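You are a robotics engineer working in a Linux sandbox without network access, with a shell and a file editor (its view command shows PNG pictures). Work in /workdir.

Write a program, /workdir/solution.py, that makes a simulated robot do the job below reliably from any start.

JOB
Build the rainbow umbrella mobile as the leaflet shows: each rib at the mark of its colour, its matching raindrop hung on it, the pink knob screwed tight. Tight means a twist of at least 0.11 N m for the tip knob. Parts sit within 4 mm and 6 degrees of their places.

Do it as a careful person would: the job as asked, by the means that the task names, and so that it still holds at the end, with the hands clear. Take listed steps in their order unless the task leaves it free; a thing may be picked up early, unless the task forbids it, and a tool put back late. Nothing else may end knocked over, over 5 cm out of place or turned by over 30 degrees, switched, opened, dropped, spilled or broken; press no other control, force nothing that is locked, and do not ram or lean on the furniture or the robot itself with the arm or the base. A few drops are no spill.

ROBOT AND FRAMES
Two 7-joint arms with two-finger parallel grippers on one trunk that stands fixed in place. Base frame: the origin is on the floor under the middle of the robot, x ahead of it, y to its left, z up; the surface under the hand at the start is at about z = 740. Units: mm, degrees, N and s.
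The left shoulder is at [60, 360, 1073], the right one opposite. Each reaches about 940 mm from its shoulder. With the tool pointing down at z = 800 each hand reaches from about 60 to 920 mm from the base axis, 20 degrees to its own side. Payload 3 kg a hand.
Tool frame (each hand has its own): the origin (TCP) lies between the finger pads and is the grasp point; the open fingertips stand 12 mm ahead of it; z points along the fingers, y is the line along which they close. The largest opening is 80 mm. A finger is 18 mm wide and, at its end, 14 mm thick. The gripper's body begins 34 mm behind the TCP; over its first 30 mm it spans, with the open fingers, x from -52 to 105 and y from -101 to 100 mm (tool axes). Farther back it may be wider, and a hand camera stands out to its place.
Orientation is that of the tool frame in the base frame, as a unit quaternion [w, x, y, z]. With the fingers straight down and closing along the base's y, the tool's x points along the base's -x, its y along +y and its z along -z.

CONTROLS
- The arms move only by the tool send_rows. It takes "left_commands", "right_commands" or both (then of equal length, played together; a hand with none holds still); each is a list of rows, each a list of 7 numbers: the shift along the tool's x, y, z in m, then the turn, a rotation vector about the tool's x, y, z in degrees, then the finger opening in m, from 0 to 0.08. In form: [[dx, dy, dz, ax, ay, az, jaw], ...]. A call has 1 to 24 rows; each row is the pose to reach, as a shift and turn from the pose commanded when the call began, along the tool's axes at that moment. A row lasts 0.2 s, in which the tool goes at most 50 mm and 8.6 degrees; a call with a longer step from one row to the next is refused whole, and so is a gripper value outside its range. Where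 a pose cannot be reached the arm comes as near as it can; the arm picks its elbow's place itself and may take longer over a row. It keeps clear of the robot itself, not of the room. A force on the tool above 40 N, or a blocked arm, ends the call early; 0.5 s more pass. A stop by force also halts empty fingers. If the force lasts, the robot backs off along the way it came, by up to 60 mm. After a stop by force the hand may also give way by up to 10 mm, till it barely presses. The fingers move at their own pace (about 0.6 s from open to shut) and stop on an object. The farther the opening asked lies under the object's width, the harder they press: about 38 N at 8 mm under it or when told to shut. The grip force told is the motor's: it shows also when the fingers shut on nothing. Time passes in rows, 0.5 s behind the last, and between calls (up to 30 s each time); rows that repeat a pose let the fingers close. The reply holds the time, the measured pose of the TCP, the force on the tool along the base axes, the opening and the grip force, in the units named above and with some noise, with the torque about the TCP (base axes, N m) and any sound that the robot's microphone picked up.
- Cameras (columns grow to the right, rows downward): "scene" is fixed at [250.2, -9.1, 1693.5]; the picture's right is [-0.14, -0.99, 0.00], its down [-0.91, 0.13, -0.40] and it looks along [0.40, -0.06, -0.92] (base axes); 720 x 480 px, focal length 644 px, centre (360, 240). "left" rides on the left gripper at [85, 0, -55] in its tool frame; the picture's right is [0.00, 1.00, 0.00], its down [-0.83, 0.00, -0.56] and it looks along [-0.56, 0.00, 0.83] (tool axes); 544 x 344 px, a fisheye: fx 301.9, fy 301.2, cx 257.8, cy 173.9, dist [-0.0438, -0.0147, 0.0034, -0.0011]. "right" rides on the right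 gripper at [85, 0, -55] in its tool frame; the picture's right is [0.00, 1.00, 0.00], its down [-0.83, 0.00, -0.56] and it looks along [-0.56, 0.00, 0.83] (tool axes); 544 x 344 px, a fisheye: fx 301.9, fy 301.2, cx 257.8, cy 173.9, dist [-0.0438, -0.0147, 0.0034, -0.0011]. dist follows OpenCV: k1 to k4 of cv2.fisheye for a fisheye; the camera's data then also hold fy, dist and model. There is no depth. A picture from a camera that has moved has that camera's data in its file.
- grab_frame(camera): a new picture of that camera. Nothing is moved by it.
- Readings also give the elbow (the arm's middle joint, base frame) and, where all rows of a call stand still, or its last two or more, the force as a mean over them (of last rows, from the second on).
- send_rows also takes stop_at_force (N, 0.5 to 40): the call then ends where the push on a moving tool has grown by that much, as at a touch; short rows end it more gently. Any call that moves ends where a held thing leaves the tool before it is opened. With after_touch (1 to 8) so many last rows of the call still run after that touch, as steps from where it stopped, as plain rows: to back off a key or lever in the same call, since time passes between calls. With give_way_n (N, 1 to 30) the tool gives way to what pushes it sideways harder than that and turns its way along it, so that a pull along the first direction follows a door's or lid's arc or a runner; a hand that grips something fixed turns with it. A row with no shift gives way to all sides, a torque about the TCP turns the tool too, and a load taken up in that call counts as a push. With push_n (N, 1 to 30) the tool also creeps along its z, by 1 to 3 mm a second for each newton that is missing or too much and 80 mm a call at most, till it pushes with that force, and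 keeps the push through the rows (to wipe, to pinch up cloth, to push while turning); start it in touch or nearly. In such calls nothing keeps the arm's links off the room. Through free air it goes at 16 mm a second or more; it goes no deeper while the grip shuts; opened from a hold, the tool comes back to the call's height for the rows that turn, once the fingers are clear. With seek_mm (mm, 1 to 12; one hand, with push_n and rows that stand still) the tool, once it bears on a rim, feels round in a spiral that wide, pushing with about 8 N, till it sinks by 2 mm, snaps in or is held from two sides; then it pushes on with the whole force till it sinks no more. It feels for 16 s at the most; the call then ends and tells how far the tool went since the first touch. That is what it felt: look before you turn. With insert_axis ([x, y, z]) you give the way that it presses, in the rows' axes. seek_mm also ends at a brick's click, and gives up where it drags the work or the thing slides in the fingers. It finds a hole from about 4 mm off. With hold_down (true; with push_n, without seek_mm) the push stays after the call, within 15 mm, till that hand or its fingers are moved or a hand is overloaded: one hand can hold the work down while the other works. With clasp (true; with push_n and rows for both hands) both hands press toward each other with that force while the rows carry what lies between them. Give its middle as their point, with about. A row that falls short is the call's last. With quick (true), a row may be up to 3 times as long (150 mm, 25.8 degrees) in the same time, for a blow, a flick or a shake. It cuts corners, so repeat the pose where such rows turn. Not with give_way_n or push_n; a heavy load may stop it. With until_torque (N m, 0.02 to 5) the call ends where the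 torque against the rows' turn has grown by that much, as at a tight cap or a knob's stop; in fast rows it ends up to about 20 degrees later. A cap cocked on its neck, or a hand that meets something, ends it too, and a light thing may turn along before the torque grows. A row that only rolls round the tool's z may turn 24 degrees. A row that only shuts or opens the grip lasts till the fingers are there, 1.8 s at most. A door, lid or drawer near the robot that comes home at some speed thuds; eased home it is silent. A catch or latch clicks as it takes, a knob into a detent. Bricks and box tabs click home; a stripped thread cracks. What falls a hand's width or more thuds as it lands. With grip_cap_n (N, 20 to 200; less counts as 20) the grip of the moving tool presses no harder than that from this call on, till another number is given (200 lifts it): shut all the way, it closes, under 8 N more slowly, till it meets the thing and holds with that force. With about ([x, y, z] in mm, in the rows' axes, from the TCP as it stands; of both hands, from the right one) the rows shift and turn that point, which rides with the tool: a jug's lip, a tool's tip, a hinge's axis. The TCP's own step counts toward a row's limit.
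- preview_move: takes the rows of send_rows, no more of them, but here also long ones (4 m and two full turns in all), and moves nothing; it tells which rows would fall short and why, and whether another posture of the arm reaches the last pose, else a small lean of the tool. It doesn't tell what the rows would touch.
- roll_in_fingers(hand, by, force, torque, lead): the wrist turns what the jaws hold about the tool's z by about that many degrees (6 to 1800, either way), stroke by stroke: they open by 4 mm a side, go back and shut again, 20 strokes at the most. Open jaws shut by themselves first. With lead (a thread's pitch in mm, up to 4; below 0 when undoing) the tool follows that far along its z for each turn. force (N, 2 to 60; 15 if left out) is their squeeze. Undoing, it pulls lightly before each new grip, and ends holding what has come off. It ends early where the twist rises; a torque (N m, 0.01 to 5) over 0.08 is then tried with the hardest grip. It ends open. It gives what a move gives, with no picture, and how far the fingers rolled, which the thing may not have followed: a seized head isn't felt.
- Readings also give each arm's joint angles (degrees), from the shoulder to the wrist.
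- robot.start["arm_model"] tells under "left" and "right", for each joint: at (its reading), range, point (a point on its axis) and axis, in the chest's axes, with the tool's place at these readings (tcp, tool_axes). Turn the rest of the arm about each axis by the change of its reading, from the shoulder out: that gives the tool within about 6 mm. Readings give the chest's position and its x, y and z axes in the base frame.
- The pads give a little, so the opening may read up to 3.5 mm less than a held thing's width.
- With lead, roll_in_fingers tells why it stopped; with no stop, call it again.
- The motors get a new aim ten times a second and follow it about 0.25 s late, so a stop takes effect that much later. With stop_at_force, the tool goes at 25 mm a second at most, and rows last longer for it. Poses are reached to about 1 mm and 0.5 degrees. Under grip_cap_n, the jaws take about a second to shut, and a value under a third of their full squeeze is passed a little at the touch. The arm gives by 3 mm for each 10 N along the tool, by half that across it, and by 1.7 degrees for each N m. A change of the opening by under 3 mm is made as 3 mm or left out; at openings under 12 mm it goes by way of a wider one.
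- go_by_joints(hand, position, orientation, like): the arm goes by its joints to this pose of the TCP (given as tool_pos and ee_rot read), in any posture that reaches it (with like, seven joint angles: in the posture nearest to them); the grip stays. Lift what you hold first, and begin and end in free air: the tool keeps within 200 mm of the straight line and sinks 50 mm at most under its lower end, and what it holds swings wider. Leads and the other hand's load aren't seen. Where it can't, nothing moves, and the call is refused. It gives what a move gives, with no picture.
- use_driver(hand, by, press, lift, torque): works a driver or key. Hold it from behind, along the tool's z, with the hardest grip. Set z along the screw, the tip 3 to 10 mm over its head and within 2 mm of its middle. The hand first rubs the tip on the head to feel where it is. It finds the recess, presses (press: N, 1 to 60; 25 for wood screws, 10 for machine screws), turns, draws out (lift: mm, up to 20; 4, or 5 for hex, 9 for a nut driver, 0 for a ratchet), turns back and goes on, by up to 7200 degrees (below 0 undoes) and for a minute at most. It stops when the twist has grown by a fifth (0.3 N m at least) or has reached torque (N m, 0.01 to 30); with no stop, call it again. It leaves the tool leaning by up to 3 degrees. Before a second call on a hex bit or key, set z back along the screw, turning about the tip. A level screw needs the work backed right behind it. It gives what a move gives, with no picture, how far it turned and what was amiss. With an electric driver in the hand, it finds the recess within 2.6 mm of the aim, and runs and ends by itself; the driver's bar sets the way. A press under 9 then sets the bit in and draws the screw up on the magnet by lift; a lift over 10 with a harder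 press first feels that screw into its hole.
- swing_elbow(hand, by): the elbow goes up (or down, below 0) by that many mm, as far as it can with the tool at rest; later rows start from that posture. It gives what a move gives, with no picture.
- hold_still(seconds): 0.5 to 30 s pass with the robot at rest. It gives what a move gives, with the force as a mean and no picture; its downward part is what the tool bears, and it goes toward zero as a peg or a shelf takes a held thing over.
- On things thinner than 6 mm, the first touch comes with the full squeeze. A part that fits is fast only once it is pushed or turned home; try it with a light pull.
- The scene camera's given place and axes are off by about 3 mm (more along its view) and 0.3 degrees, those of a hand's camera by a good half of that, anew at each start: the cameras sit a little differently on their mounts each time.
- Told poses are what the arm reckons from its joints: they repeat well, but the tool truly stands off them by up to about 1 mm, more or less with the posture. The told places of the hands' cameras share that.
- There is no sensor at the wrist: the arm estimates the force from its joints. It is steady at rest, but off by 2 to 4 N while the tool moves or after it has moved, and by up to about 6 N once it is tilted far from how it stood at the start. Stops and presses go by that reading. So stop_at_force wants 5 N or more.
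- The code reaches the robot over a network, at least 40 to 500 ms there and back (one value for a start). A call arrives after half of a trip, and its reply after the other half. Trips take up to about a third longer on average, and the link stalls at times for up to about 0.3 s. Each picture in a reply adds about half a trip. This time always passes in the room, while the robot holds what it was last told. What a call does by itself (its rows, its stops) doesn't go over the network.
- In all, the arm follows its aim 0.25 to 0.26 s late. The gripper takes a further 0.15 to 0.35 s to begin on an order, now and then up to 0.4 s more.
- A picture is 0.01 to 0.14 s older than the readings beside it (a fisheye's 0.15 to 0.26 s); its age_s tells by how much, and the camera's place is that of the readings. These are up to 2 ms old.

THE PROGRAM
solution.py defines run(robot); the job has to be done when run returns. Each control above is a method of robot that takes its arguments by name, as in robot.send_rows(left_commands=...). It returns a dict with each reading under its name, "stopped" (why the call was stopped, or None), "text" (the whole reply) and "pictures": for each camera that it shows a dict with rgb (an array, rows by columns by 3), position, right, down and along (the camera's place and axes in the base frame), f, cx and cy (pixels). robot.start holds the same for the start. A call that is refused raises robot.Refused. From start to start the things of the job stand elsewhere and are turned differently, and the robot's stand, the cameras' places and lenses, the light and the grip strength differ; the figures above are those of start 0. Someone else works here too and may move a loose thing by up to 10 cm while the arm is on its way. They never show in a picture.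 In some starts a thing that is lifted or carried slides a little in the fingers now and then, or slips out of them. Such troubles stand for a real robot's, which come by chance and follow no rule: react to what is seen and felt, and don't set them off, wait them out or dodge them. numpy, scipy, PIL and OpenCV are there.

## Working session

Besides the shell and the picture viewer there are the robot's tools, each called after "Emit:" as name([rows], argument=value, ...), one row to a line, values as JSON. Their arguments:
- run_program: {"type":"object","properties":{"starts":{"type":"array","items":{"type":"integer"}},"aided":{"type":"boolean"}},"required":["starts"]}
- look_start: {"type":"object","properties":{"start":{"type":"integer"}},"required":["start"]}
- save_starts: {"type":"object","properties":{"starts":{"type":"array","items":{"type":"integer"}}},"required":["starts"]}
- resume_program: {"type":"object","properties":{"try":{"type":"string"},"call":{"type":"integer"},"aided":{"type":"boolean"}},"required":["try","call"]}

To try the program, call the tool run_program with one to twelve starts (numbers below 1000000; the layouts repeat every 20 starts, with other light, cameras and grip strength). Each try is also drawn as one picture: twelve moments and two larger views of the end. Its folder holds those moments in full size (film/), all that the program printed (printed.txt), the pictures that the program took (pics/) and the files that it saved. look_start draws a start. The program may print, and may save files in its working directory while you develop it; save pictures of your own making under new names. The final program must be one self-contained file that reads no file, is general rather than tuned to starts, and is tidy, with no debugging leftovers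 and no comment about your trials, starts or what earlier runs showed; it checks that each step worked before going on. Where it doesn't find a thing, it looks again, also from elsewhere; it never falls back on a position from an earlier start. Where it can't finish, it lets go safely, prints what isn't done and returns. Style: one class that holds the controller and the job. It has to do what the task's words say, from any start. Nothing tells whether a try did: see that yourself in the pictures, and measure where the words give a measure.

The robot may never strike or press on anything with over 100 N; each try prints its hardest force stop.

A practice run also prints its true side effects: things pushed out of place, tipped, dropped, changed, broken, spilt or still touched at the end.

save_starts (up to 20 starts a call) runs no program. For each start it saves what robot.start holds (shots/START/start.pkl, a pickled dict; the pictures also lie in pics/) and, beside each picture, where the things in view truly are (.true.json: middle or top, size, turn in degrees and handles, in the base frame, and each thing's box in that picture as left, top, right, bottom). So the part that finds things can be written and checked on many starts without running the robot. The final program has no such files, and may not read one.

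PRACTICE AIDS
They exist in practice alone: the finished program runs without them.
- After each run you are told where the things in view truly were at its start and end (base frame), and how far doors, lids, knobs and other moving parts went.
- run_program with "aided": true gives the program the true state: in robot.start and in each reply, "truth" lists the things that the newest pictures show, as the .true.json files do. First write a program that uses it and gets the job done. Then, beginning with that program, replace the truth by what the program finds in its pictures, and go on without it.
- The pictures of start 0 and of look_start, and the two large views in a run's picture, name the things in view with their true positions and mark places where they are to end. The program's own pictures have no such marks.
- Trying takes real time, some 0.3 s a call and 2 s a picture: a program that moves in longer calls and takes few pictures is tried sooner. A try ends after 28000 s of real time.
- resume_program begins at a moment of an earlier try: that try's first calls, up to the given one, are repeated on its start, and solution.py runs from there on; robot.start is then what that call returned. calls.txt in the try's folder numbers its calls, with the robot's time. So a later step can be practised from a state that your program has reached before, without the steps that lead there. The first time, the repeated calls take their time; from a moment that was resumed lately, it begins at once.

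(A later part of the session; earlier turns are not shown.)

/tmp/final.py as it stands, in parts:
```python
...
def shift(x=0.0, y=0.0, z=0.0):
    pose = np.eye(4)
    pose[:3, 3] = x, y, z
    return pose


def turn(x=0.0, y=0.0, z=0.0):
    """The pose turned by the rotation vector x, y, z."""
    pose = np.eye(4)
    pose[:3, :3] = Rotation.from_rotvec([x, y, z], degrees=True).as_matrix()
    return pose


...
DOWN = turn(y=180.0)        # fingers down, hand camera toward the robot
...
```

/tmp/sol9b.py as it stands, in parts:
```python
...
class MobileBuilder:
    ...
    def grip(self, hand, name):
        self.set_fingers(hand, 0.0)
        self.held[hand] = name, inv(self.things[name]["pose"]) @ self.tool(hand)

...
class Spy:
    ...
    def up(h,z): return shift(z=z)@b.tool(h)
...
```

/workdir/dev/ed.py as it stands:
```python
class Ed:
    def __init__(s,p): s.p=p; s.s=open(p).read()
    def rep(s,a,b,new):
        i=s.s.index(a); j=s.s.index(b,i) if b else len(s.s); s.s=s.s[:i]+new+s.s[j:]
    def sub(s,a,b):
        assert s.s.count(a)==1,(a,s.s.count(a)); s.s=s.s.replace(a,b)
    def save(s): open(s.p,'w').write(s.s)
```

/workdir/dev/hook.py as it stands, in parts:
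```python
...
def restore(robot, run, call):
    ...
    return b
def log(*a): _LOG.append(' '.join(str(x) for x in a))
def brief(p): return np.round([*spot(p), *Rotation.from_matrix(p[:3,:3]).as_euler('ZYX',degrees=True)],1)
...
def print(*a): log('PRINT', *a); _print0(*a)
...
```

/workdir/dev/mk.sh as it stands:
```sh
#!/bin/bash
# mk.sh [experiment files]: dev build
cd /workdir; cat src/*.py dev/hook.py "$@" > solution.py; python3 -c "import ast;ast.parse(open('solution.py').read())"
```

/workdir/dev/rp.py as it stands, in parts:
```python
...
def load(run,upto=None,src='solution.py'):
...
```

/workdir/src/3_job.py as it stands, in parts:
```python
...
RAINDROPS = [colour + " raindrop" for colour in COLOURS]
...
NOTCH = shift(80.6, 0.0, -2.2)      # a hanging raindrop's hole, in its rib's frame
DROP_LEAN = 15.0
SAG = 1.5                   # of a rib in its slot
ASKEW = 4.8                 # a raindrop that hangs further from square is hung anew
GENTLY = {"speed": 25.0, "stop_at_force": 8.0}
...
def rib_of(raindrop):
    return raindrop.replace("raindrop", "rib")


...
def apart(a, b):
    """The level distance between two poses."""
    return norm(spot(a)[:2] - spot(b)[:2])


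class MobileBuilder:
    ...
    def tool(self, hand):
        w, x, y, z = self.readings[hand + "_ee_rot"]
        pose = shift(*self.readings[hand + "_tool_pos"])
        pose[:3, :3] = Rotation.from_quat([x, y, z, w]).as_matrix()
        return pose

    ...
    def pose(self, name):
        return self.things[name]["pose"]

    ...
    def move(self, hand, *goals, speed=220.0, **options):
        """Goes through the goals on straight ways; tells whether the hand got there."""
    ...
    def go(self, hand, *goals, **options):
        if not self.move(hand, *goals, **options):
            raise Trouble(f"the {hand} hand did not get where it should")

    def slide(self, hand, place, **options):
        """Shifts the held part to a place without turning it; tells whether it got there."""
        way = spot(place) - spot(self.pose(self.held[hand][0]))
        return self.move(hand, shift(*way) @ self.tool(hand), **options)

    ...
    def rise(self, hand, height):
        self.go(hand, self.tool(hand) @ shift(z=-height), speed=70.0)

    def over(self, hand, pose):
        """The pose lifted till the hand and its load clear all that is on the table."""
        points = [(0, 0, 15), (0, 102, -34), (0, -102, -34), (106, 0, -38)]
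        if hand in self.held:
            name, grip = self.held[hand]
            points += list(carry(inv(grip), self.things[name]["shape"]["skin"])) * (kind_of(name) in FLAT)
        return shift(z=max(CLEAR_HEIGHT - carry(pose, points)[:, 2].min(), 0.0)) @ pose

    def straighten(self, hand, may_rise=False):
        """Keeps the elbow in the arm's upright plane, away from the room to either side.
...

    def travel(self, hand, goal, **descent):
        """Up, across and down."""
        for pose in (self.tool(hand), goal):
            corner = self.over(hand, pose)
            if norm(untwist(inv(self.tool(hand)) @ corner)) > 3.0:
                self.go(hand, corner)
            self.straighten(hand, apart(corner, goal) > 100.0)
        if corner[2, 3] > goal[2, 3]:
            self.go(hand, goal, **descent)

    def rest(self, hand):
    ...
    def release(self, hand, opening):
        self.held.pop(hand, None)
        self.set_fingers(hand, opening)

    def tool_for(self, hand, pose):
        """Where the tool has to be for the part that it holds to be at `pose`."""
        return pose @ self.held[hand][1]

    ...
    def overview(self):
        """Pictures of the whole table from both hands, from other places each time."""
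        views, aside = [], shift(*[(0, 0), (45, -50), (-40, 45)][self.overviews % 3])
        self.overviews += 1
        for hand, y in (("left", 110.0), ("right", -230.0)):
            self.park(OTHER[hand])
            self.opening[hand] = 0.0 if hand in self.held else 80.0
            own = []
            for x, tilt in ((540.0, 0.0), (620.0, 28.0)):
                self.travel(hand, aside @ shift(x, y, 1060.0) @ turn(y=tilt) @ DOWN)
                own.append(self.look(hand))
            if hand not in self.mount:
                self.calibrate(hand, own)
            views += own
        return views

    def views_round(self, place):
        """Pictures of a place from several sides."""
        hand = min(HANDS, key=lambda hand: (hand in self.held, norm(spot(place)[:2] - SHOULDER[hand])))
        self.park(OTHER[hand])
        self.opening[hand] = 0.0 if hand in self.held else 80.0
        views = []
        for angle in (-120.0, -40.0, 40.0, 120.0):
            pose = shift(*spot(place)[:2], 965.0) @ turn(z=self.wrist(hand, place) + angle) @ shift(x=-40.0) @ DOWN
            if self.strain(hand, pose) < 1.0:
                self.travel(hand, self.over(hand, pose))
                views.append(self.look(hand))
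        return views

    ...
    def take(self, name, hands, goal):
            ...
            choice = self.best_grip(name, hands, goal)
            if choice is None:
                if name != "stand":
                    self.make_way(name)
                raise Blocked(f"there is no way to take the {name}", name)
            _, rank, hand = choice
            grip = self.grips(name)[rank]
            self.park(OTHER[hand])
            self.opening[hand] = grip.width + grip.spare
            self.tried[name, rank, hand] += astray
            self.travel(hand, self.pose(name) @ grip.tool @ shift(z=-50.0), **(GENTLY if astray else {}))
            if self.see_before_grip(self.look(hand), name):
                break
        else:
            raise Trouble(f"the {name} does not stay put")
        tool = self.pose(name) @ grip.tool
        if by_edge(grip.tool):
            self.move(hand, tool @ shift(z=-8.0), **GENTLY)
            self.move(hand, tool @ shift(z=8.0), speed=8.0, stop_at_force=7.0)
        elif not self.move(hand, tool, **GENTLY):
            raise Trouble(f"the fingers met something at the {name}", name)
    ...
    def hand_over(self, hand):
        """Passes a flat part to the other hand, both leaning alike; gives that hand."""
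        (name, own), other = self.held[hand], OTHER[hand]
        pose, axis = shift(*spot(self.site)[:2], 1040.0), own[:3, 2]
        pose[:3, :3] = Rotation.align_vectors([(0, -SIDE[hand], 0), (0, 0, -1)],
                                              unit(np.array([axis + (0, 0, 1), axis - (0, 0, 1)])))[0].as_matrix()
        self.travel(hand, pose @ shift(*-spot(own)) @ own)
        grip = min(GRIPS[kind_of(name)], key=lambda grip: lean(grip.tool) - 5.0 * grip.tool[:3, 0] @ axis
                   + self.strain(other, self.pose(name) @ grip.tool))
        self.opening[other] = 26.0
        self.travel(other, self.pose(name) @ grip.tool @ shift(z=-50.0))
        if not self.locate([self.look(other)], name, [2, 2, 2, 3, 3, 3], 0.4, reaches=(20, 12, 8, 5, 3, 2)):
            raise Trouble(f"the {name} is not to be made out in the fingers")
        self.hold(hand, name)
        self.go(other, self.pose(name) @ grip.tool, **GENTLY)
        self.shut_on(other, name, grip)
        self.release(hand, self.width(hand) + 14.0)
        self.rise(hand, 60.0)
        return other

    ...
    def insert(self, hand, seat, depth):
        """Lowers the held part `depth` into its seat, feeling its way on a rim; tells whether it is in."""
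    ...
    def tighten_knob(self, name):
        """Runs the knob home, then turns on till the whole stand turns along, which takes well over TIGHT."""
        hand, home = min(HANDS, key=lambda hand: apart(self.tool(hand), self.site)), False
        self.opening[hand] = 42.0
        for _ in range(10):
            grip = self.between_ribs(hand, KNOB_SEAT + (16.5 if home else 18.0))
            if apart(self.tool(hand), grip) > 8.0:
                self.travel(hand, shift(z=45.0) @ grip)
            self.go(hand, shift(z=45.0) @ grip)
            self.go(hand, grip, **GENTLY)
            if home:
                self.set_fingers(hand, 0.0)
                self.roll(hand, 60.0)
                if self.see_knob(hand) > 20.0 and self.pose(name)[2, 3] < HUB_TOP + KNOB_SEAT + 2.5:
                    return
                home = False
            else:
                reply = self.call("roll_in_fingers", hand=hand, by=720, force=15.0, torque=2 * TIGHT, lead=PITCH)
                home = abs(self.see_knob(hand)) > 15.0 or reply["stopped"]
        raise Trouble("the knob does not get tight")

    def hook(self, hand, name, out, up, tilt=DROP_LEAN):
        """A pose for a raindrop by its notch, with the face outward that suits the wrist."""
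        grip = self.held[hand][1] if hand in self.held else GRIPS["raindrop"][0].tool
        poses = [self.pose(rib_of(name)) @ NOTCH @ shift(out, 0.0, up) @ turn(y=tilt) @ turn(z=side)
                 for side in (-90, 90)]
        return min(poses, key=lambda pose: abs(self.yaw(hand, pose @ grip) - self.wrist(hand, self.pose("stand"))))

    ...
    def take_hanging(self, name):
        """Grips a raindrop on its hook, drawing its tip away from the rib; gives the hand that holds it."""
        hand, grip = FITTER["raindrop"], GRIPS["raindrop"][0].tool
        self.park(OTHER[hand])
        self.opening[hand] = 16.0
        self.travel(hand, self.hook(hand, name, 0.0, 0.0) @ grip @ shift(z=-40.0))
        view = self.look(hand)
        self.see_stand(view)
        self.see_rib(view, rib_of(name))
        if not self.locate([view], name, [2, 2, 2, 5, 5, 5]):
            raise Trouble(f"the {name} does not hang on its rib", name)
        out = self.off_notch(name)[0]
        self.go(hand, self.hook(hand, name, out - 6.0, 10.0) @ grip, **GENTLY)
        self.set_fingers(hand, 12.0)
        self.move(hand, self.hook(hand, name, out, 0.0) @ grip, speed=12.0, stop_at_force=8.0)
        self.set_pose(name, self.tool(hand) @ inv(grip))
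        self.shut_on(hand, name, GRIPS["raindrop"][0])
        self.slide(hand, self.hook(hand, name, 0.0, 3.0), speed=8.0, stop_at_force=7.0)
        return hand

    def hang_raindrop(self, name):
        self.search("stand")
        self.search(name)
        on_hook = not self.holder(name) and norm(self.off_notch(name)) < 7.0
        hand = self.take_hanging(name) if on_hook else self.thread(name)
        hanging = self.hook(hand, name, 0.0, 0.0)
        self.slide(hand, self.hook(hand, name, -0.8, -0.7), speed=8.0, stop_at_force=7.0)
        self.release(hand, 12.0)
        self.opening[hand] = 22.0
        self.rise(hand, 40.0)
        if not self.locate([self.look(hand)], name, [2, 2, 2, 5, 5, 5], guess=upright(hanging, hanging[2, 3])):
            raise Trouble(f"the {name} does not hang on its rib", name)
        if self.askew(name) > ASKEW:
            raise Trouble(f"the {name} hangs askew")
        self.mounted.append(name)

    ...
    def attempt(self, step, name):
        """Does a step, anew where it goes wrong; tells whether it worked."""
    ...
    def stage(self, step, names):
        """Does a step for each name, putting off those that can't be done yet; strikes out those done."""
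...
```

View /workdir/runs/034_start619/film.png

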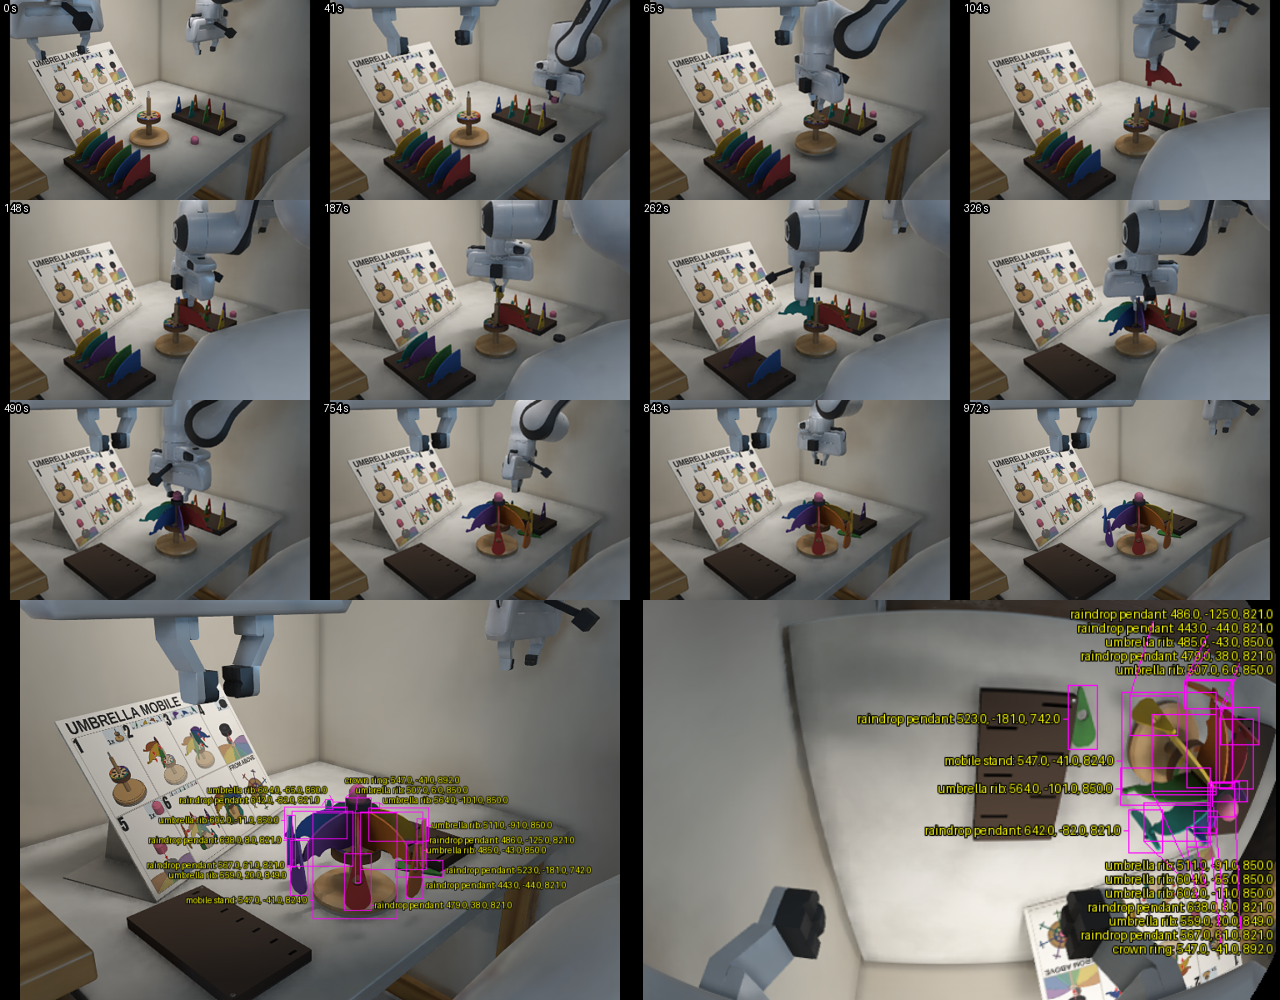

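```bash
cd /workdir && sed -n 512,536p runs/034_start618/log.txt | cut -c1-330; cat dev/xr.py dev/cases.py; for r in 033 034; do grep -h ASKEW runs/${r}_*/log.txt | tr -d '[]' | python3 -c "
import sys,numpy as np
a=np.array([[float(x) for x in l.split()[3:]] for l in sys.stdin]); print(len(a),a.mean(0).round(2),a.std(0).round(2),(a[:,0]>4.8).sum())"; done
```

```text
   fit165 stand None x11 v1 d [-0.46  0.06  0.37 -0.02 -0.03  0.56] share 0.72 n 684 at [552.2 -35.2 828.4 163.7  -0.   -0. ]
   fit166 stand None x1 v1 d [ 0.11  1.29 -0.07 -0.   -0.   -0.22] share 0.97 n 36 at [551.7 -36.4 828.3 163.5  -0.   -0. ]
   far end [0.73 0.   0.41]
   fit167 rib 1 x1 v1 d [-1.17 -0.39 -0.   -0.17 -0.01 -0.91] share 0.94 n 130 at [ 535.2  -47.4  828.3 -146.     1.5   -0.2]
#297 send r 9  p [ 439.1 -111.8  860.9] F [-0.6 -0.2  0.1] M -0.06 w 4.0 t 775.7 
#298 picture right
   fit168 rib 1 x1 v1 d [-1.29 -0.91 -0.01 -1.14 -0.04 -0.72] share 0.83 n 121 at [ 535.   -46.9  828.3 -145.8    1.5   -1.2]
   far end [-0.13 -0.   -0.07]
   far end [-0.13 -0.   -0.07]
#299 send r 4 {'stop_at_force': 8.0} p [ 444.7 -108.9  861.1] F [-1.2 -0.8 -0.2] M -0.05 w 4.0 t 777.9 
#300 send r 21 {'stop_at_force': 7.0} p [460.2 -97.8 864.2] F [-1.  -1.4  1. ] M -0.12 w 4.0 t 782.9 
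#301 picture right
   fit169 rib 1 x1 v1 d [-0.28 -0.06 -0.24 -0.02 -0.01 -0.11] share 0.80 n 106 at [ 535.2  -46.7  828.1 -145.9    1.4   -1.2]
   fit170 rib 1 x1 v1 d [ 2.68 -0.08 -0.25 -0.01  0.   -0.12] share 0.80 n 106 at [ 535.2  -46.7  828.1 -146.     1.5   -1.2]
   fit171 rib 1 x1 v1 d [ 5.64 -0.1  -0.26 -0.01  0.02 -0.13] share 0.80 n 105 at [ 535.2  -46.6  828.1 -146.     1.5   -1.2]
   fit172 rib 1 x1 v1 d [ 5.6  -0.12  0.04  0.03  0.03  0.01] share 0.41 n 45 at [ 537.7  -44.9  828.5 -145.8    1.5   -1.2]
   fit173 rib 1 x1 v1 d [ 6.74 -0.2   0.08  0.04  0.05  0.09] share 0.28 n 31 at [ 539.2  -43.8  828.5 -145.7    1.5   -1.1]
#302 send r 7 {'stop_at_force': 7.0} p [461.2 -96.3 857.1] F [ 0.1 -1.1  1.1] M 0.02 w 4.0 t 785.8 
#303 send r 2  p [460.8 -96.5 857.3] F [-0.6 -1.5  0.8] M 0.05 w 11.9 t 787.1 STOP stopped in row 1 (right hand): the force on the tool passed its limit at 40 N (the reading
#304 send r 5  p [ 451.9 -103.5  895.9] F [ 0.  -1.5 -0.1] M 0.05 w 22.0 t 788.9 
#305 picture right
   fit174 raindrop 1 x1 v1 d [-0.44 -2.61 -0.69  1.16 -2.01 -0.83] share 0.98 n 98 at [466.1 -92.9 823.2 -56.8  -2.    1.2]
ASKEW orange raindrop 2.9 [ 2.62 -0.42 -0.64]
===== hang_raindrop yellow raindrop
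#306 send r 4  p [ 451.6 -103.6  959.3] F [-0.4 -0.7  0.4] M -0.16 w 17.8 t 791.0 

# continue one step from a moment of an earlier run; chosen by the clock of robot.start
CASES = {}
import glob as _gl, re as _re
def experiment(robot):
    for run, call, name in CASELIST:
        rec = _pk.load(open(f'/workdir/runs/{run}/rec.pkl', 'rb'))
        if abs(rec[call][2]['clock'] - robot.start['clock']) < 0.2: break
    else: raise SystemExit('no case')
    del rec
    b = restore(robot, run, call); b.tried = Counter()
    for hand in HANDS:
        if hand in b.held and b.width(hand) < 1.5: del b.held[hand]
    b.troubled = True; b.lost.add(name)
    step = {'rib': b.mount_rib, 'raindrop': b.hang_raindrop, 'ring': b.put_ring, 'knob': b.start_knob}[kind_of(name)]
    print('RESULT', name, b.attempt(step, name))
    b.attempt(b.leave, 'hands')
P_SLIP = {}
P_SLIP = {}
CASELIST = [('021_start0', 351, 'yellow raindrop'), ('021_start1', 325, 'yellow raindrop'), ('021_start11', 183, 'purple rib'),
            ('020_start400', 455, 'purple raindrop'), ('020_start402', 159, 'blue rib')]
153 [ 2.67  1.87 -0.   -0.98] [0.97 1.9  1.07 0.9 ] 7
120 [ 2.3   2.26  0.07 -0.99] [0.82 1.42 1.05 0.68] 3
```

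```bash
cd /workdir && ls shots | head -30; ls shots/0 shots/0/pics; python3 -c "
import json
j=json.load(open('shots/0/pics/000_scene.true.json'))
print(type(j)); 
for t in (j if isinstance(j,list) else j.get('things',j))[:4]: print(t)
print([k for k in j] if isinstance(j,dict) else len(j))
" | cut -c1-600; ls dev v
```

```text
0
1
10
11
12
13
14
15
16
17
18
19
2
3
4
5
6
7
8
9
shots/0:
pics
start.pkl

shots/0/pics:
000_left.json
000_left.png
000_left.true.json
000_right.json
000_right.png
000_right.true.json
000_scene.json
000_scene.png
000_scene.true.json
<class 'dict'>
{'name': 'mobile stand', 'centre': [576.0, -27.0, 824.0], 'size': [130.0, 130.0, 167.0], 'yaw': 145.0, 'tilt': 0, 'foot_top_z': [740.0, 907.0], 'box': [297, 253, 382, 338]}
{'name': 'umbrella rib', 'centre': [495.0, 183.0, 779.0], 'size': [105.0, 4.0, 72.0], 'yaw': 90.0, 'tilt': 0, 'foot_top_z': [743.0, 816.0], 'box': [166, 349, 239, 371]}
{'name': 'raindrop pendant', 'centre': [600.0, -287.0, 784.0], 'size': [36.0, 4.0, 83.0], 'yaw': -90.0, 'tilt': 0, 'foot_top_z': [743.0, 826.0], 'box': [491, 239, 514, 260]}
{'name': 'umbrella rib', 'centre': [600.0, 183.0, 779.0], 'size': [105.0, 4.0, 72.0], 'yaw': 90.0, 'tilt': 0, 'foot_top_z': [743.0, 816.0], 'box': [165, 278, 235, 303]}
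['time_s', 'things']
dev:
L
S
an.py
base.py
cal1.py
cal2.py
cases.py
dr.py
ds.py
e1.py
e2.py
e3.py
e4.py
ed.py
el.py
f1.py
fe.py
fe2.py
fe3.py
fin.py
gb.py
geo.py
he.py
hook.py
j7.py
j8.py
jn.py
k1.py
k2.py
lay.py
mc.py
mk.sh
mont.py
o1.py
o2.py
off.py
ov.py
plan.py
ref1.py
ref2.py
ref3.py
ref4.py
ref5.py
restate.py
rg.py
rh.py
rp.py
rv.py
slides.py
sol021.py
src_v1
src_v2
t0.py
t1.py
t2.py
t3.py
t4.py
t5.py
th.py
tip.py
tr.py
tu.py
x1.py
x10.py
x2.py
x3.py
x4.py
x5.py
x6.py
x7.py
x8.py
x9.py
xr.py
yw.py

v:
a.png
b.png
cal.pkl
```

View /workdir/start0/pics/000_left.png

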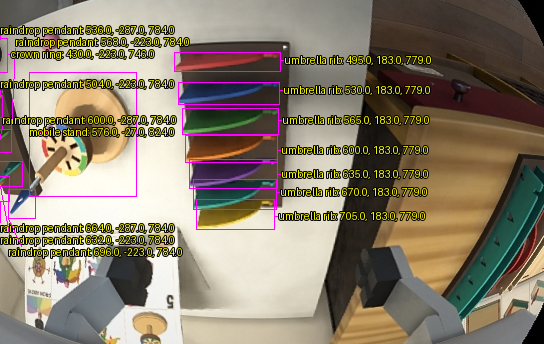

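```bash
cd /workdir && grep -rl "truly" runs/034_start610 | head; cat dev/fin.py | head -30; ls runs/034_start610/film runs/034_start610/pics | head -30
```

```text
"""true errors of the hung raindrops, from the last truth that shows each"""
import pickle,sys,glob,numpy as np
np.set_printoptions(suppress=True,precision=1,linewidth=200)
def wrap(a,p=180): return (a+p/2)%p-p/2
for run in sorted(glob.glob('runs/'+sys.argv[1])):
    rec=pickle.load(open(run+'/rec.pkl','rb')); st=pickle.load(open(run+'/states.pkl','rb'))
    last=st[max(st)]; out=[]
    for nm in last['mounted']:
        if 'raindrop' not in nm: continue
        i=min(k for k in st if nm in st[k]['mounted'])
        P=st[i]['things'][nm]['pose']; Rb=st[i]['things'][nm.replace('raindrop','rib')]['pose']
        rel=np.linalg.inv(Rb)@P
        est=wrap(np.degrees(np.arctan2(rel[1,0],rel[0,0]))-90)
        T=rec[i][2].get('truth')
        if not T: out.append(f"{nm[:3]} est {est:.1f}"); continue
        d=min((t for t in T if 'drop' in t['name'] and 'rack' not in t['name']),key=lambda t:np.linalg.norm(np.array(t['centre'])-P[:3,3]))
        c=Rb[:3,:3]@(40.8,0,23)+Rb[:3,3]
        r=min((t for t in T if 'rib' in t['name'] and 'rack' not in t['name']),key=lambda t:np.linalg.norm(np.array(t['centre'])-c))
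        out.append(f"{nm[:3]} {wrap(d['yaw']-r['yaw']-90):.0f}/{est:.1f} t{d['tilt']} x{rel[0,3]-80.6:.1f}")
    print(run[5:],*out,sep=' | ')
runs/034_start610/film:
00_0s.png
01_45s.png
02_72s.png
03_110s.png
04_156s.png
05_194s.png
06_273s.png
07_342s.png
08_489s.png
09_778s.png
10_866s.png
11_1012s.png

runs/034_start610/pics:
000_left.json
000_left.png
000_right.json
000_right.png
000_scene.json
000_scene.png
003_left.json
003_left.png
006_left.json
006_left.png
010_right.json
010_right.png
012_right.json
012_right.png
017_right.json
```

```bash
cd /workdir && cat > dev/dev.py <<'E'
"""deviation of hung drops from nominal, in the stand's frame. stdin: lines 'sx sy syaw | rx ry ryaw dx dy dyaw | ...'"""
import sys,numpy as np
np.set_printoptions(suppress=True,precision=1,linewidth=200)
A=[]
for l in sys.stdin:
    p=[np.array(x.split(),float) for x in l.split('|')]
    s=p[0]; R=np.array(p[1:]); c=R[:,:2].mean(0)*0.5+s[:2]*0.5
    a0=np.degrees(np.arctan2(*(R[:,:2]-c).T[::-1]))-np.arange(7)*360/7
    a0=np.degrees(np.angle(np.exp(1j*np.radians(np.r_[a0,[s[2]+115.7]*3])).mean()))
    row=[]
    for k,r in enumerate(R):
        a=np.radians(a0+k*360/7); u=np.array([np.cos(a),np.sin(a)]); v=np.array([-u[1],u[0]])
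        d=r[3:5]-c; row.append((d@u-101.6,d@v,(r[2]-np.degrees(a)+180)%360-180,(r[5]-np.degrees(a))%180-90))
    row=np.array(row); A.append(row); print('rad',row[:,0],'lat',row[:,1],'ribyaw',row[:,2],'dropyaw',row[:,3])
A=np.vstack(A); print('mean',A.mean(0),'std',A.std(0),'worst',np.sort(np.hypot(A[:,0],A[:,1]))[-8:])
E
python3 dev/dev.py <<'E'
542 -38 -135 | 601 -57 -19 641 -71 -109 | 594 -4 32 630 18 -58 | 549 24 84 553 65 173 | 498 6 135 468 36 -134 | 480 -45 -173 439 -50 -84 | 509 -90 -121 487 -126 -33 | 562 -96 -71 576 -136 -160
547 -42 88 | 490 -67 -157 452 -83 -67 | 531 -102 -106 520 -143 -19 | 585 -92 -53 610 -126 -142 | 610 -45 -3 651 -47 -93 | 588 4 49 615 35 -40 | 535 18 101 527 60 -169 | 492 -14 154 455 4 -119
594 -96 35 | 540 -66 150 504 -45 -120 | 537 -119 -158 498 -135 -69 | 578 -156 -106 566 -196 -15 | 630 -146 -55 655 -181 -144 | 656 -100 -4 698 -102 -92 | 636 -50 48 664 -19 -43 | 584 -35 100 577 6 -172
591 -142 -171 | 627 -193 -55 651 -227 -143 | 653 -146 -3 695 -149 -92 | 633 -96 48 661 -65 -42 | 581 -81 99 574 -40 -171 | 537 -112 151 501 -91 -120 | 534 -166 -158 495 -182 -68 | 574 -202 -106 562 -242 164
550 -34 -31 | 556 28 84 561 70 173 | 505 9 137 475 38 -133 | 489 -43 -172 447 -49 -80 | 518 -87 -121 496 -122 -27 | 572 -92 -69 587 -131 -160 | 609 -53 -18 649 -66 -108 | 602 0 33 637 23 -57
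580 -125 -106 | 641 -115 9 682 -108 99 | 610 -71 61 629 -36 -29 | 557 -67 112 542 -30 -157 | 520 -108 164 480 -97 -105 | 529 -161 -144 495 -185 -55 | 577 -187 -93 575 -229 178 | 626 -166 -42 657 -194 -131
591 -136 76 | 530 -149 -168 489 -158 -78 | 563 -192 -117 545 -229 -26 | 617 -193 -65 635 -231 -154 | 652 -151 -13 692 -160 -105 | 640 -98 38 674 -73 -52 | 592 -74 89 593 -33 178 | 543 -97 141 511 -70 -130
552 -34 47 | 493 -15 163 453 -3 -107 | 501 -69 -147 465 -92 -57 | 547 -96 -95 543 -138 175 | 598 -77 -43 627 -104 -131 | 614 -25 9 655 -19 -85 | 583 19 60 604 56 -28 | 530 24 111 514 63 -158
E
```

```text
rad [2.9 2.6 1.7 2.8 2.1 2.4 2.4] lat [ 1.  -0.   0.2 -0.2  0.3  0.1 -0.6] ribyaw [ 0.1 -0.3  0.2 -0.2  0.4  1.  -0.5] dropyaw [ 0.1 -0.3 -0.8  0.8 -0.6 -1.   0.5]
rad [1.9 2.7 3.1 2.4 1.2 2.6 1.5] lat [-1.  -0.4  0.6 -1.1 -1.2  0.5  1.9] ribyaw [-0.7 -1.1  0.4 -1.  -0.4  0.2  1.7] dropyaw [-0.7 -4.1  1.4 -1.   0.6  0.2 -1.3]
rad [2.  2.2 2.3 2.9 2.4 2.3 1.8] lat [-0.7 -0.5  0.9  0.7  0.1 -0.4  0.2] ribyaw [-0.9 -0.3  0.2 -0.2 -0.6 -0.   0.5] dropyaw [-0.9 -1.3  1.2  0.8  1.4 -1.  -1.5]
rad [2.2 2.5 2.5 2.  2.  2.5 2.4] lat [ 0.3 -0.5 -0.1  0.3 -0.6  0.6  0.2] ribyaw [-0.   0.5  0.1 -0.3  0.2 -0.2  0.4] dropyaw [ 2.   1.5  0.1 -0.3 -0.8 -0.2  0.4]
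rad [3.  2.4 2.6 1.7 2.2 2.4 2.3] lat [-1.5 -0.1  1.1 -1.2  0.5  0.2 -0.3] ribyaw [-0.8  0.7  0.3 -0.1  0.5  0.  -0.4] dropyaw [-1.8  0.7  2.3  3.9 -0.5  0.  -0.4]
rad [ 1.8 -0.   0.7  2.2  2.4  2.5  1.8] lat [-0.2  0.3 -1.2  0.9 -0.2  0.9 -0. ] ribyaw [-0.6 -0.  -0.4  0.1  0.7  0.3 -0.2] dropyaw [-0.6 -0.   0.6  1.1 -0.3  1.3  0.8]
rad [2.7 2.  3.  2.2 2.7 1.6 2.2] lat [ 0.3  0.6  0.2  0.9 -0.6 -0.3 -0.1] ribyaw [ 0.1 -0.3  0.2  0.8  0.4 -0.   0.5] dropyaw [ 0.1  0.7  1.2 -1.2  0.4 -1.  -0.5]
rad [2.3 3.  2.7 0.8 2.4 2.3 2.7] lat [ 0.  -0.7 -0.8  0.2  0.1  0.6  0.6] ribyaw [ 0.4 -1.  -0.4  0.1  0.7  0.3 -0.1] dropyaw [ 0.4 -1.  -0.4  2.1 -3.3  2.3  0.9]
mean [2.2 0.  0.  0.1] std [0.6 0.7 0.5 1.3] worst [2.8 2.9 3.  3.  3.1 3.1 3.1 3.3]
```

```bash
cd /workdir && cat > /tmp/e.py <<'E'
import sys; sys.path.insert(0,'dev')
from ed import Ed
e=Ed('src/3_job.py')
e.sub('''    def travel(self, hand, goal, **descent):
        """Up, across and down."""
''','''    def travel(self, hand, goal, opening=None, **descent):
        """Up, across and down; empty fingers take the opening once they are up."""
''')
e.sub('''            self.straighten(hand, apart(corner, goal) > 100.0)
''','''            self.straighten(hand, apart(corner, goal) > 100.0)
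            if opening is not None and hand not in self.held:
                self.opening[hand] = opening
''')
e.sub('''            self.opening[hand] = 0.0 if hand in self.held else 80.0
            own = []
''','''            own = []
''')
e.sub('''self.travel(hand, aside @ shift(x, y, 1060.0) @ turn(y=tilt) @ DOWN)''','''self.travel(hand, aside @ shift(x, y, 1060.0) @ turn(y=tilt) @ DOWN, 80.0)''')
e.sub('''        self.opening[hand] = 0.0 if hand in self.held else 80.0
        views = []
''','''        views = []
''')
e.sub('''                self.travel(hand, self.over(hand, pose))
''','''                self.travel(hand, self.over(hand, pose), 80.0)
''')
e.sub('''            self.opening[hand] = grip.width + grip.spare
            self.tried[name, rank, hand] += astray
            self.travel(hand, self.pose(name) @ grip.tool @ shift(z=-50.0), **(GENTLY if astray else {}))
''','''            self.tried[name, rank, hand] += astray
            self.travel(hand, self.pose(name) @ grip.tool @ shift(z=-50.0), grip.width + grip.spare,
                        **(GENTLY if astray else {}))
''')
e.sub('''        self.opening[other] = 26.0
        self.travel(other, self.pose(name) @ grip.tool @ shift(z=-50.0))
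''','''        self.travel(other, self.pose(name) @ grip.tool @ shift(z=-50.0), 26.0)
''')
e.sub('''        self.opening[hand] = 42.0
        for _ in range(10):
''','''        for _ in range(10):
''')
e.sub('''                self.travel(hand, shift(z=45.0) @ grip)
''','''                self.travel(hand, shift(z=45.0) @ grip)
            self.opening[hand] = 42.0
''')
e.sub('''        self.opening[hand] = 16.0
        self.travel(hand, self.hook(hand, name, 0.0, 0.0) @ grip @ shift(z=-40.0))
''','''        self.travel(hand, self.hook(hand, name, 0.0, 0.0) @ grip @ shift(z=-40.0), 16.0)
''')
e.sub('''        self.slide(hand, self.hook(hand, name, -0.8, -0.7), speed=8.0, stop_at_force=7.0)
''','''        self.move(hand, self.tool_for(hand, self.hook(hand, name, *LET_GO)), speed=8.0, stop_at_force=7.0)
''')
e.sub('''DROP_LEAN = 15.0
''','''DROP_LEAN = 15.0            # outward, so that the inner finger clears the rib
LET_GO = -3.5, 0.3, 21.0    # out, up and lean from which a raindrop swings into the middle of its notch
''')
e.save()
E
python3 /tmp/e.py; grep -n "self.opening\[" src/3_job.py
cat > dev/x11.py <<'E'

# the hanging stage from a moment of an earlier run
def experiment(robot):
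    global LET_GO
    for run, call in HANGLIST:
        rec = _pk.load(open(f'/workdir/runs/{run}/rec.pkl', 'rb'))
        if abs(rec[call][2]['clock'] - robot.start['clock']) < 0.2: break
    else: raise SystemExit('no case')
    del rec
    b = restore(robot, run, call)
    b.stage(b.hang_raindrop, [n for n in RAINDROPS if n not in b.mounted])
    b.stage(b.inspect, ['mobile'])
    b.attempt(b.leave, 'hands')
HANGLIST = [('034_start610', 0), ('034_start614', 0), ('034_start618', 0)]
E
for s in 610 614 618; do grep -B3 -m1 "===== hang_raindrop" runs/034_start$s/log.txt | grep "^#" | tail -1 | cut -c1-40;  grep -A1 -m1 "===== hang_raindrop" runs/034_start$s/log.txt | tail -1 | cut -c1-40; done; sed -n 1,6p runs/034_start610/calls.txt; sed -n 1,8p runs/034_start610/log.txt | cut -c1-100
```

```text
211:        rows = [[*(step[:3] / 1000), *step[3:], self.opening[hand] / 1000]
285:                self.opening[hand] = opening
304:        self.opening[hand] = opening
922:            self.opening[hand] = 42.0
997:        self.opening[hand] = 22.0
#264 send r 8  p [ 600.9 -286.1  959.2] 
#242 send r 8  p [ 649.9 -387.8  959.3] 
#269 send r 8  p [ 601.6 -285.8  959. ] 
1 1.9 s send_rows
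2 3.7 s send_rows
3 4.0 s grab_frame
4 6.2 s send_rows
5 6.5 s grab_frame
6 9.7 s send_rows
===== survey table
#1 send r 6  p [ 469.5 -355.1 1080.3] F [ 0.9  0.1 -0.9] M 0.15 w 80.0 t 1.9 
#2 send l 5  p [ 540.   110.1 1060. ] F [-2.5 -0.8  1.9] M 0.02 w 80.0 t 3.7 
#3 picture left
#4 send l 6  p [ 620.  110. 1060.] F [-0.2 -2.3  1. ] M 0.07 w 80.0 t 6.2 
#5 picture left
   fit0 pads 8 x1 v2 d [ 0.94  0.2  -0.68 -0.06 -0.02  0.06] share 0.92 n 151 at [ 85.9   0.2 -55.3 
#6 send l 11  p [ 339.4  338.8 1131.6] F [-0.5 -1.3  2.4] M 0.06 w 80.0 t 9.7 
```

```bash
cd /workdir && sed -i "s/^HANGLIST.*/HANGLIST = [('034_start610', 263), ('034_start614', 241), ('034_start618', 268)]/" dev/x11.py && dev/mk.sh dev/x11.py
```

```text
(no output)
```

Emit:
resume_program(try="034_start610", call=263)

```text
start 610: the program ran to its end; ended at 690 s after 0 calls; force stops 0; side effects: none; picture: runs/035_start610/film.png
truly, at the start (base frame, mm): mobile stand middle [548.0, -39.0, 824.0], turned -90.0 degrees; umbrella rib middle [495.0, 183.0, 779.0], turned 90.0 degrees; raindrop pendant middle [600.0, -287.0, 784.0], turned -90.0 degrees; umbrella rib middle [600.0, 183.0, 779.0], turned 90.0 degrees; raindrop pendant middle [664.0, -287.0, 784.0], turned -90.0 degrees; umbrella rib middle [705.0, 183.0, 779.0], turned 90.0 degrees; raindrop pendant middle [504.0, -223.0, 784.0], turned -90.0 degrees; umbrella rib middle [565.0, 183.0, 779.0], turned 90.0 degrees; raindrop pendant middle [568.0, -223.0, 784.0], turned -90.0 degrees; umbrella rib middle [670.0, 183.0, 779.0], turned 90.0 degrees; raindrop pendant middle [632.0, -223.0, 784.0], turned -90.0 degrees; umbrella rib middle [530.0, 183.0, 779.0], turned 90.0 degrees; raindrop pendant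 middle [696.0, -223.0, 784.0], turned -90.0 degrees; umbrella rib middle [635.0, 183.0, 779.0], turned 90.0 degrees; raindrop pendant middle [536.0, -287.0, 784.0], turned -90.0 degrees; crown ring middle [717.0, -6.0, 746.0], turned 170.0 degrees
truly, at the end (base frame, mm): mobile stand middle [547.0, -38.0, 824.0], turned -135.0 degrees; umbrella rib middle [606.0, -59.0, 850.0], turned -19.0 degrees; raindrop pendant middle [600.0, -287.0, 784.0], turned -90.0 degrees; umbrella rib middle [599.0, -5.0, 850.0], turned 33.0 degrees; raindrop pendant middle [664.0, -287.0, 784.0], turned -90.0 degrees; umbrella rib middle [554.0, 23.0, 850.0], turned 84.0 degrees; raindrop pendant middle [504.0, -223.0, 784.0], turned -90.0 degrees; umbrella rib middle [503.0, 5.0, 850.0], turned 135.0 degrees; raindrop pendant middle [568.0, -223.0, 784.0], turned -90.0 degrees; umbrella rib middle [485.0, -45.0, 850.0], turned -173.0 degrees; raindrop pendant middle [632.0, -223.0, 784.0], turned -90.0 degrees; umbrella rib middle [514.0, -91.0, 850.0], turned -122.0 degrees; raindrop pendant middle [696.0, -223.0, 784.0], turned -90.0 degrees; umbrella rib middle [568.0, -97.0, 850.0], turned -70.0 degrees; raindrop pendant middle [536.0, -287.0, 784.0], turned -90.0 degrees; crown ring middle [547.0, -38.0, 892.0], turned -150.0 degrees
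Traceback (most recent call last):
  File "solution.py", line 1744, in run
    try: (globals().get('experiment') or _run0)(Spy(robot, replay))
         ~~~~~~~~~~~~~~~~~~~~~~~~~~~~~~~~~~~~~~^^^^^^^^^^^^^^^^^^^^
  File "solution.py", line 1765, in experiment
    if abs(rec[call][2]['clock'] - robot.start['clock']) < 0.2: break
           ~~~~~~~~~~~~^^^^^^^^^
KeyError: 'clock'
```

Emit:
resume_program(try="034_start618", call=268)

```text
start 618: the program ran to its end; ended at 719 s after 0 calls; force stops 0; side effects: none; picture: runs/036_start618/film.png
truly, at the start (base frame, mm): mobile stand middle [598.0, -37.0, 824.0], turned 115.0 degrees; umbrella rib middle [495.0, 183.0, 779.0], turned 90.0 degrees; raindrop pendant middle [600.0, -287.0, 784.0], turned -90.0 degrees; umbrella rib middle [600.0, 183.0, 779.0], turned 90.0 degrees; raindrop pendant middle [664.0, -287.0, 784.0], turned -90.0 degrees; umbrella rib middle [705.0, 183.0, 779.0], turned 90.0 degrees; raindrop pendant middle [504.0, -223.0, 784.0], turned -90.0 degrees; umbrella rib middle [565.0, 183.0, 779.0], turned 90.0 degrees; raindrop pendant middle [568.0, -223.0, 784.0], turned -90.0 degrees; umbrella rib middle [670.0, 183.0, 779.0], turned 90.0 degrees; raindrop pendant middle [632.0, -223.0, 784.0], turned -90.0 degrees; umbrella rib middle [530.0, 183.0, 779.0], turned 90.0 degrees; raindrop pendant middle [696.0, -223.0, 784.0], turned -90.0 degrees; umbrella rib middle [635.0, 183.0, 779.0], turned 90.0 degrees; raindrop pendant middle [536.0, -287.0, 784.0], turned -90.0 degrees; crown ring middle [445.0, -251.0, 746.0], turned -168.0 degrees
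truly, at the end (base frame, mm): mobile stand middle [553.0, -35.0, 824.0], turned 47.0 degrees; umbrella rib middle [494.0, -16.0, 850.0], turned 163.0 degrees; raindrop pendant middle [600.0, -287.0, 784.0], turned -90.0 degrees; umbrella rib middle [502.0, -70.0, 850.0], turned -146.0 degrees; raindrop pendant middle [664.0, -287.0, 784.0], turned -90.0 degrees; umbrella rib middle [549.0, -97.0, 850.0], turned -94.0 degrees; raindrop pendant middle [504.0, -223.0, 784.0], turned -90.0 degrees; umbrella rib middle [599.0, -77.0, 850.0], turned -43.0 degrees; raindrop pendant middle [568.0, -223.0, 784.0], turned -90.0 degrees; umbrella rib middle [615.0, -26.0, 850.0], turned 8.0 degrees; raindrop pendant middle [632.0, -223.0, 784.0], turned -90.0 degrees; umbrella rib middle [584.0, 19.0, 850.0], turned 61.0 degrees; raindrop pendant middle [696.0, -223.0, 784.0], turned -90.0 degrees; umbrella rib middle [531.0, 23.0, 850.0], turned 111.0 degrees; raindrop pendant middle [536.0, -287.0, 784.0], turned -90.0 degrees; crown ring middle [554.0, -35.0, 892.0], turned -147.0 degrees
Traceback (most recent call last):
  File "solution.py", line 1744, in run
    try: (globals().get('experiment') or _run0)(Spy(robot, replay))
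         ~~~~~~~~~~~~~~~~~~~~~~~~~~~~~~~~~~~~~~^^^^^^^^^^^^^^^^^^^^
  File "solution.py", line 1765, in experiment
    if abs(rec[call][2]['clock'] - robot.start['clock']) < 0.2: break
           ~~~~~~~~~~~~^^^^^^^^^
KeyError: 'clock'
```

```bash
cd /workdir; ls runs | tail -3; grep -h "ASKEW\|STOP\|PRINT" runs/03[56]_*/log.txt | cut -c1-200
```

```text
034_start619
035_start610
036_start618
PRINT Traceback (most recent call last):
PRINT Traceback (most recent call last):
```

```bash
cd /workdir && python3 - <<'E'
s=open('dev/hook.py').read()
s=s.replace("def log(*a)","""def same_moment(robot, run, call):
    r = _pk.load(open(f'/workdir/runs/{run}/rec.pkl', 'rb'))[call]
    if r[0] != 'grab_frame': return abs(r[2]['clock'] - robot.start.get('clock', -9)) < 0.2
    c = r[1]['camera']; p = robot.start.get('pictures', {}).get(c)
    return p is not None and norm(np.subtract(p['position'], r[2]['pictures'][c]['position'])) < 0.3
def log(*a)""",1)
open('dev/hook.py','w').write(s)
for f in ('dev/x11.py','dev/xr.py'):
    s=open(f).read()
    s=s.replace("""        rec = _pk.load(open(f'/workdir/runs/{run}/rec.pkl', 'rb'))
        if abs(rec[call][2]['clock'] - robot.start['clock']) < 0.2: break
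""","""        if same_moment(robot, run, call): break
""").replace("    del rec\n","")
    open(f,'w').write(s)
E
dev/mk.sh dev/x11.py; uptime
```

```text
 16:07:49 up 11:30,  0 users,  load average: 0.00, 0.00, 0.00
```

Emit:
resume_program(try="034_start610", call=263)

```text
start 610: the program ran to its end; ended at 1042 s after 186 calls; force stops 0; side effects: none; picture: runs/037_start610/film.png
truly, at the start (base frame, mm): mobile stand middle [548.0, -39.0, 824.0], turned -90.0 degrees; umbrella rib middle [495.0, 183.0, 779.0], turned 90.0 degrees; raindrop pendant middle [600.0, -287.0, 784.0], turned -90.0 degrees; umbrella rib middle [600.0, 183.0, 779.0], turned 90.0 degrees; raindrop pendant middle [664.0, -287.0, 784.0], turned -90.0 degrees; umbrella rib middle [705.0, 183.0, 779.0], turned 90.0 degrees; raindrop pendant middle [504.0, -223.0, 784.0], turned -90.0 degrees; umbrella rib middle [565.0, 183.0, 779.0], turned 90.0 degrees; raindrop pendant middle [568.0, -223.0, 784.0], turned -90.0 degrees; umbrella rib middle [670.0, 183.0, 779.0], turned 90.0 degrees; raindrop pendant middle [632.0, -223.0, 784.0], turned -90.0 degrees; umbrella rib middle [530.0, 183.0, 779.0], turned 90.0 degrees; raindrop pendant middle [696.0, -223.0, 784.0], turned -90.0 degrees; umbrella rib middle [635.0, 183.0, 779.0], turned 90.0 degrees; raindrop pendant middle [536.0, -287.0, 784.0], turned -90.0 degrees; crown ring middle [717.0, -6.0, 746.0], turned 170.0 degrees
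truly, at the end (base frame, mm): mobile stand middle [546.0, -40.0, 824.0], turned -135.0 degrees; umbrella rib middle [605.0, -60.0, 850.0], turned -18.0 degrees; raindrop pendant middle [645.0, -73.0, 821.0], turned -110.0 degrees; umbrella rib middle [599.0, -7.0, 850.0], turned 32.0 degrees; raindrop pendant middle [634.0, 15.0, 821.0], turned -58.0 degrees; umbrella rib middle [553.0, 22.0, 849.0], turned 84.0 degrees; raindrop pendant middle [557.0, 63.0, 821.0], turned 176.0 degrees; umbrella rib middle [502.0, 3.0, 850.0], turned 136.0 degrees; raindrop pendant middle [472.0, 33.0, 821.0], turned -137.0 degrees; umbrella rib middle [485.0, -47.0, 850.0], turned -173.0 degrees; raindrop pendant middle [443.0, -52.0, 821.0], turned -80.0 degrees; umbrella rib middle [514.0, -93.0, 850.0], turned -122.0 degrees; raindrop pendant middle [492.0, -127.0, 821.0], turned -31.0 degrees; umbrella rib middle [568.0, -99.0, 850.0], turned -70.0 degrees; raindrop pendant middle [581.0, -136.0, 821.0], turned -161.0 degrees; crown ring middle [547.0, -40.0, 892.0], turned -149.0 degrees
yellow raindrop: the yellow raindrop hangs askew
```

```bash
cd /workdir; ls runs | tail -1; grep -h "ASKEW\|STOP\|PRINT" runs/037_*/log.txt | cut -c1-200
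```

```text
037_start610
ASKEW red raindrop 4.3 [ 1.99  0.09 -0.79]
ASKEW orange raindrop 3.1 [ 2.07 -0.02 -0.28]
ASKEW yellow raindrop 7.7 [ 2.12 -0.16 -0.3 ]
PRINT yellow raindrop: the yellow raindrop hangs askew
ASKEW yellow raindrop 3.5 [1.18 0.61 0.11]
ASKEW green raindrop 3.3 [ 2.28  0.06 -0.58]
ASKEW teal raindrop 3.2 [ 1.85 -0.05 -0.59]
ASKEW blue raindrop 2.4 [ 1.18 -0.3  -0.55]
ASKEW purple raindrop 1.9 [ 0.68  0.07 -0.45]
ASKEW red raindrop 2.2 [ 4.55  0.11 -1.5 ]
ASKEW orange raindrop 2.2 [ 0.88 -1.73 -1.53]
ASKEW yellow raindrop 3.4 [-1.27  0.2  -0.7 ]
ASKEW green raindrop 2.9 [ 2.23  0.76 -1.08]
ASKEW teal raindrop 3.8 [ 3.24  2.03 -1.02]
ASKEW blue raindrop 2.1 [ 3.01  2.01 -1.54]
ASKEW purple raindrop 2.2 [ 3.18  0.59 -1.1 ]
```

```bash
cd /workdir && cat > /tmp/e.py <<'E'
import sys; sys.path.insert(0,'dev')
from ed import Ed
e=Ed('src/3_job.py')
e.sub('''        self.move(hand, self.tool_for(hand, self.hook(hand, name, *LET_GO)), speed=8.0, stop_at_force=7.0)
        self.release(hand, 12.0)
        self.opening[hand] = 22.0
        self.rise(hand, 40.0)
''','''        self.slide(hand, self.hook(hand, name, -1.8, -0.4), speed=8.0, stop_at_force=7.0)
        self.release(hand, 7.5)
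        self.go(hand, shift(*self.pose(rib_of(name))[:3, :3] @ LET_GO) @ self.tool(hand), speed=8.0)
        self.opening[hand] = 22.0
        self.rise(hand, 25.0)
''')
e.sub('''LET_GO = -3.5, 0.3, 21.0    # out, up and lean from which a raindrop swings into the middle of its notch
''','''LET_GO = (-5.5, 0.0, 17.0)  # the way by which parted fingers let a raindrop come upright without a swing
''')
e.save()
E
python3 /tmp/e.py; sed -i 's/if n not in b.mounted\])/if n not in b.mounted][:NDROP])/; /b.inspect/d; /b.leave/d; /global LET_GO/d' dev/x11.py; echo "NDROP = 5" >> dev/x11.py; dev/mk.sh dev/x11.py
```

```text
(no output)
```

Emit:
resume_program(try="034_start610", call=263)

```text
start 610: the program ran to its end; ended at 898 s after 108 calls; force stops 0; side effects: none; picture: runs/038_start610/film.png
truly, at the start (base frame, mm): mobile stand middle [548.0, -39.0, 824.0], turned -90.0 degrees; umbrella rib middle [495.0, 183.0, 779.0], turned 90.0 degrees; raindrop pendant middle [600.0, -287.0, 784.0], turned -90.0 degrees; umbrella rib middle [600.0, 183.0, 779.0], turned 90.0 degrees; raindrop pendant middle [664.0, -287.0, 784.0], turned -90.0 degrees; umbrella rib middle [705.0, 183.0, 779.0], turned 90.0 degrees; raindrop pendant middle [504.0, -223.0, 784.0], turned -90.0 degrees; umbrella rib middle [565.0, 183.0, 779.0], turned 90.0 degrees; raindrop pendant middle [568.0, -223.0, 784.0], turned -90.0 degrees; umbrella rib middle [670.0, 183.0, 779.0], turned 90.0 degrees; raindrop pendant middle [632.0, -223.0, 784.0], turned -90.0 degrees; umbrella rib middle [530.0, 183.0, 779.0], turned 90.0 degrees; raindrop pendant middle [696.0, -223.0, 784.0], turned -90.0 degrees; umbrella rib middle [635.0, 183.0, 779.0], turned 90.0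 degrees; raindrop pendant middle [536.0, -287.0, 784.0], turned -90.0 degrees; crown ring middle [717.0, -6.0, 746.0], turned 170.0 degrees
truly, at the end (base frame, mm): mobile stand middle [543.0, -39.0, 824.0], turned -135.0 degrees; umbrella rib middle [602.0, -59.0, 850.0], turned -19.0 degrees; raindrop pendant middle [641.0, -73.0, 821.0], turned -109.0 degrees; umbrella rib middle [595.0, -5.0, 850.0], turned 32.0 degrees; raindrop pendant middle [631.0, 17.0, 821.0], turned -59.0 degrees; umbrella rib middle [550.0, 23.0, 850.0], turned 84.0 degrees; raindrop pendant middle [554.0, 65.0, 821.0], turned 176.0 degrees; umbrella rib middle [499.0, 5.0, 850.0], turned 135.0 degrees; raindrop pendant middle [469.0, 35.0, 821.0], turned -135.0 degrees; umbrella rib middle [482.0, -46.0, 850.0], turned -173.0 degrees; raindrop pendant middle [440.0, -51.0, 821.0], turned -83.0 degrees; umbrella rib middle [510.0, -91.0, 850.0], turned -122.0 degrees; raindrop pendant middle [696.0, -223.0, 784.0], turned -90.0 degrees; umbrella rib middle [564.0, -97.0, 850.0], turned -70.0 degrees; raindrop pendant middle [536.0, -287.0, 784.0], turned -90.0 degrees; crown ring middle [544.0, -38.0, 892.0], turned -149.0 degrees
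```

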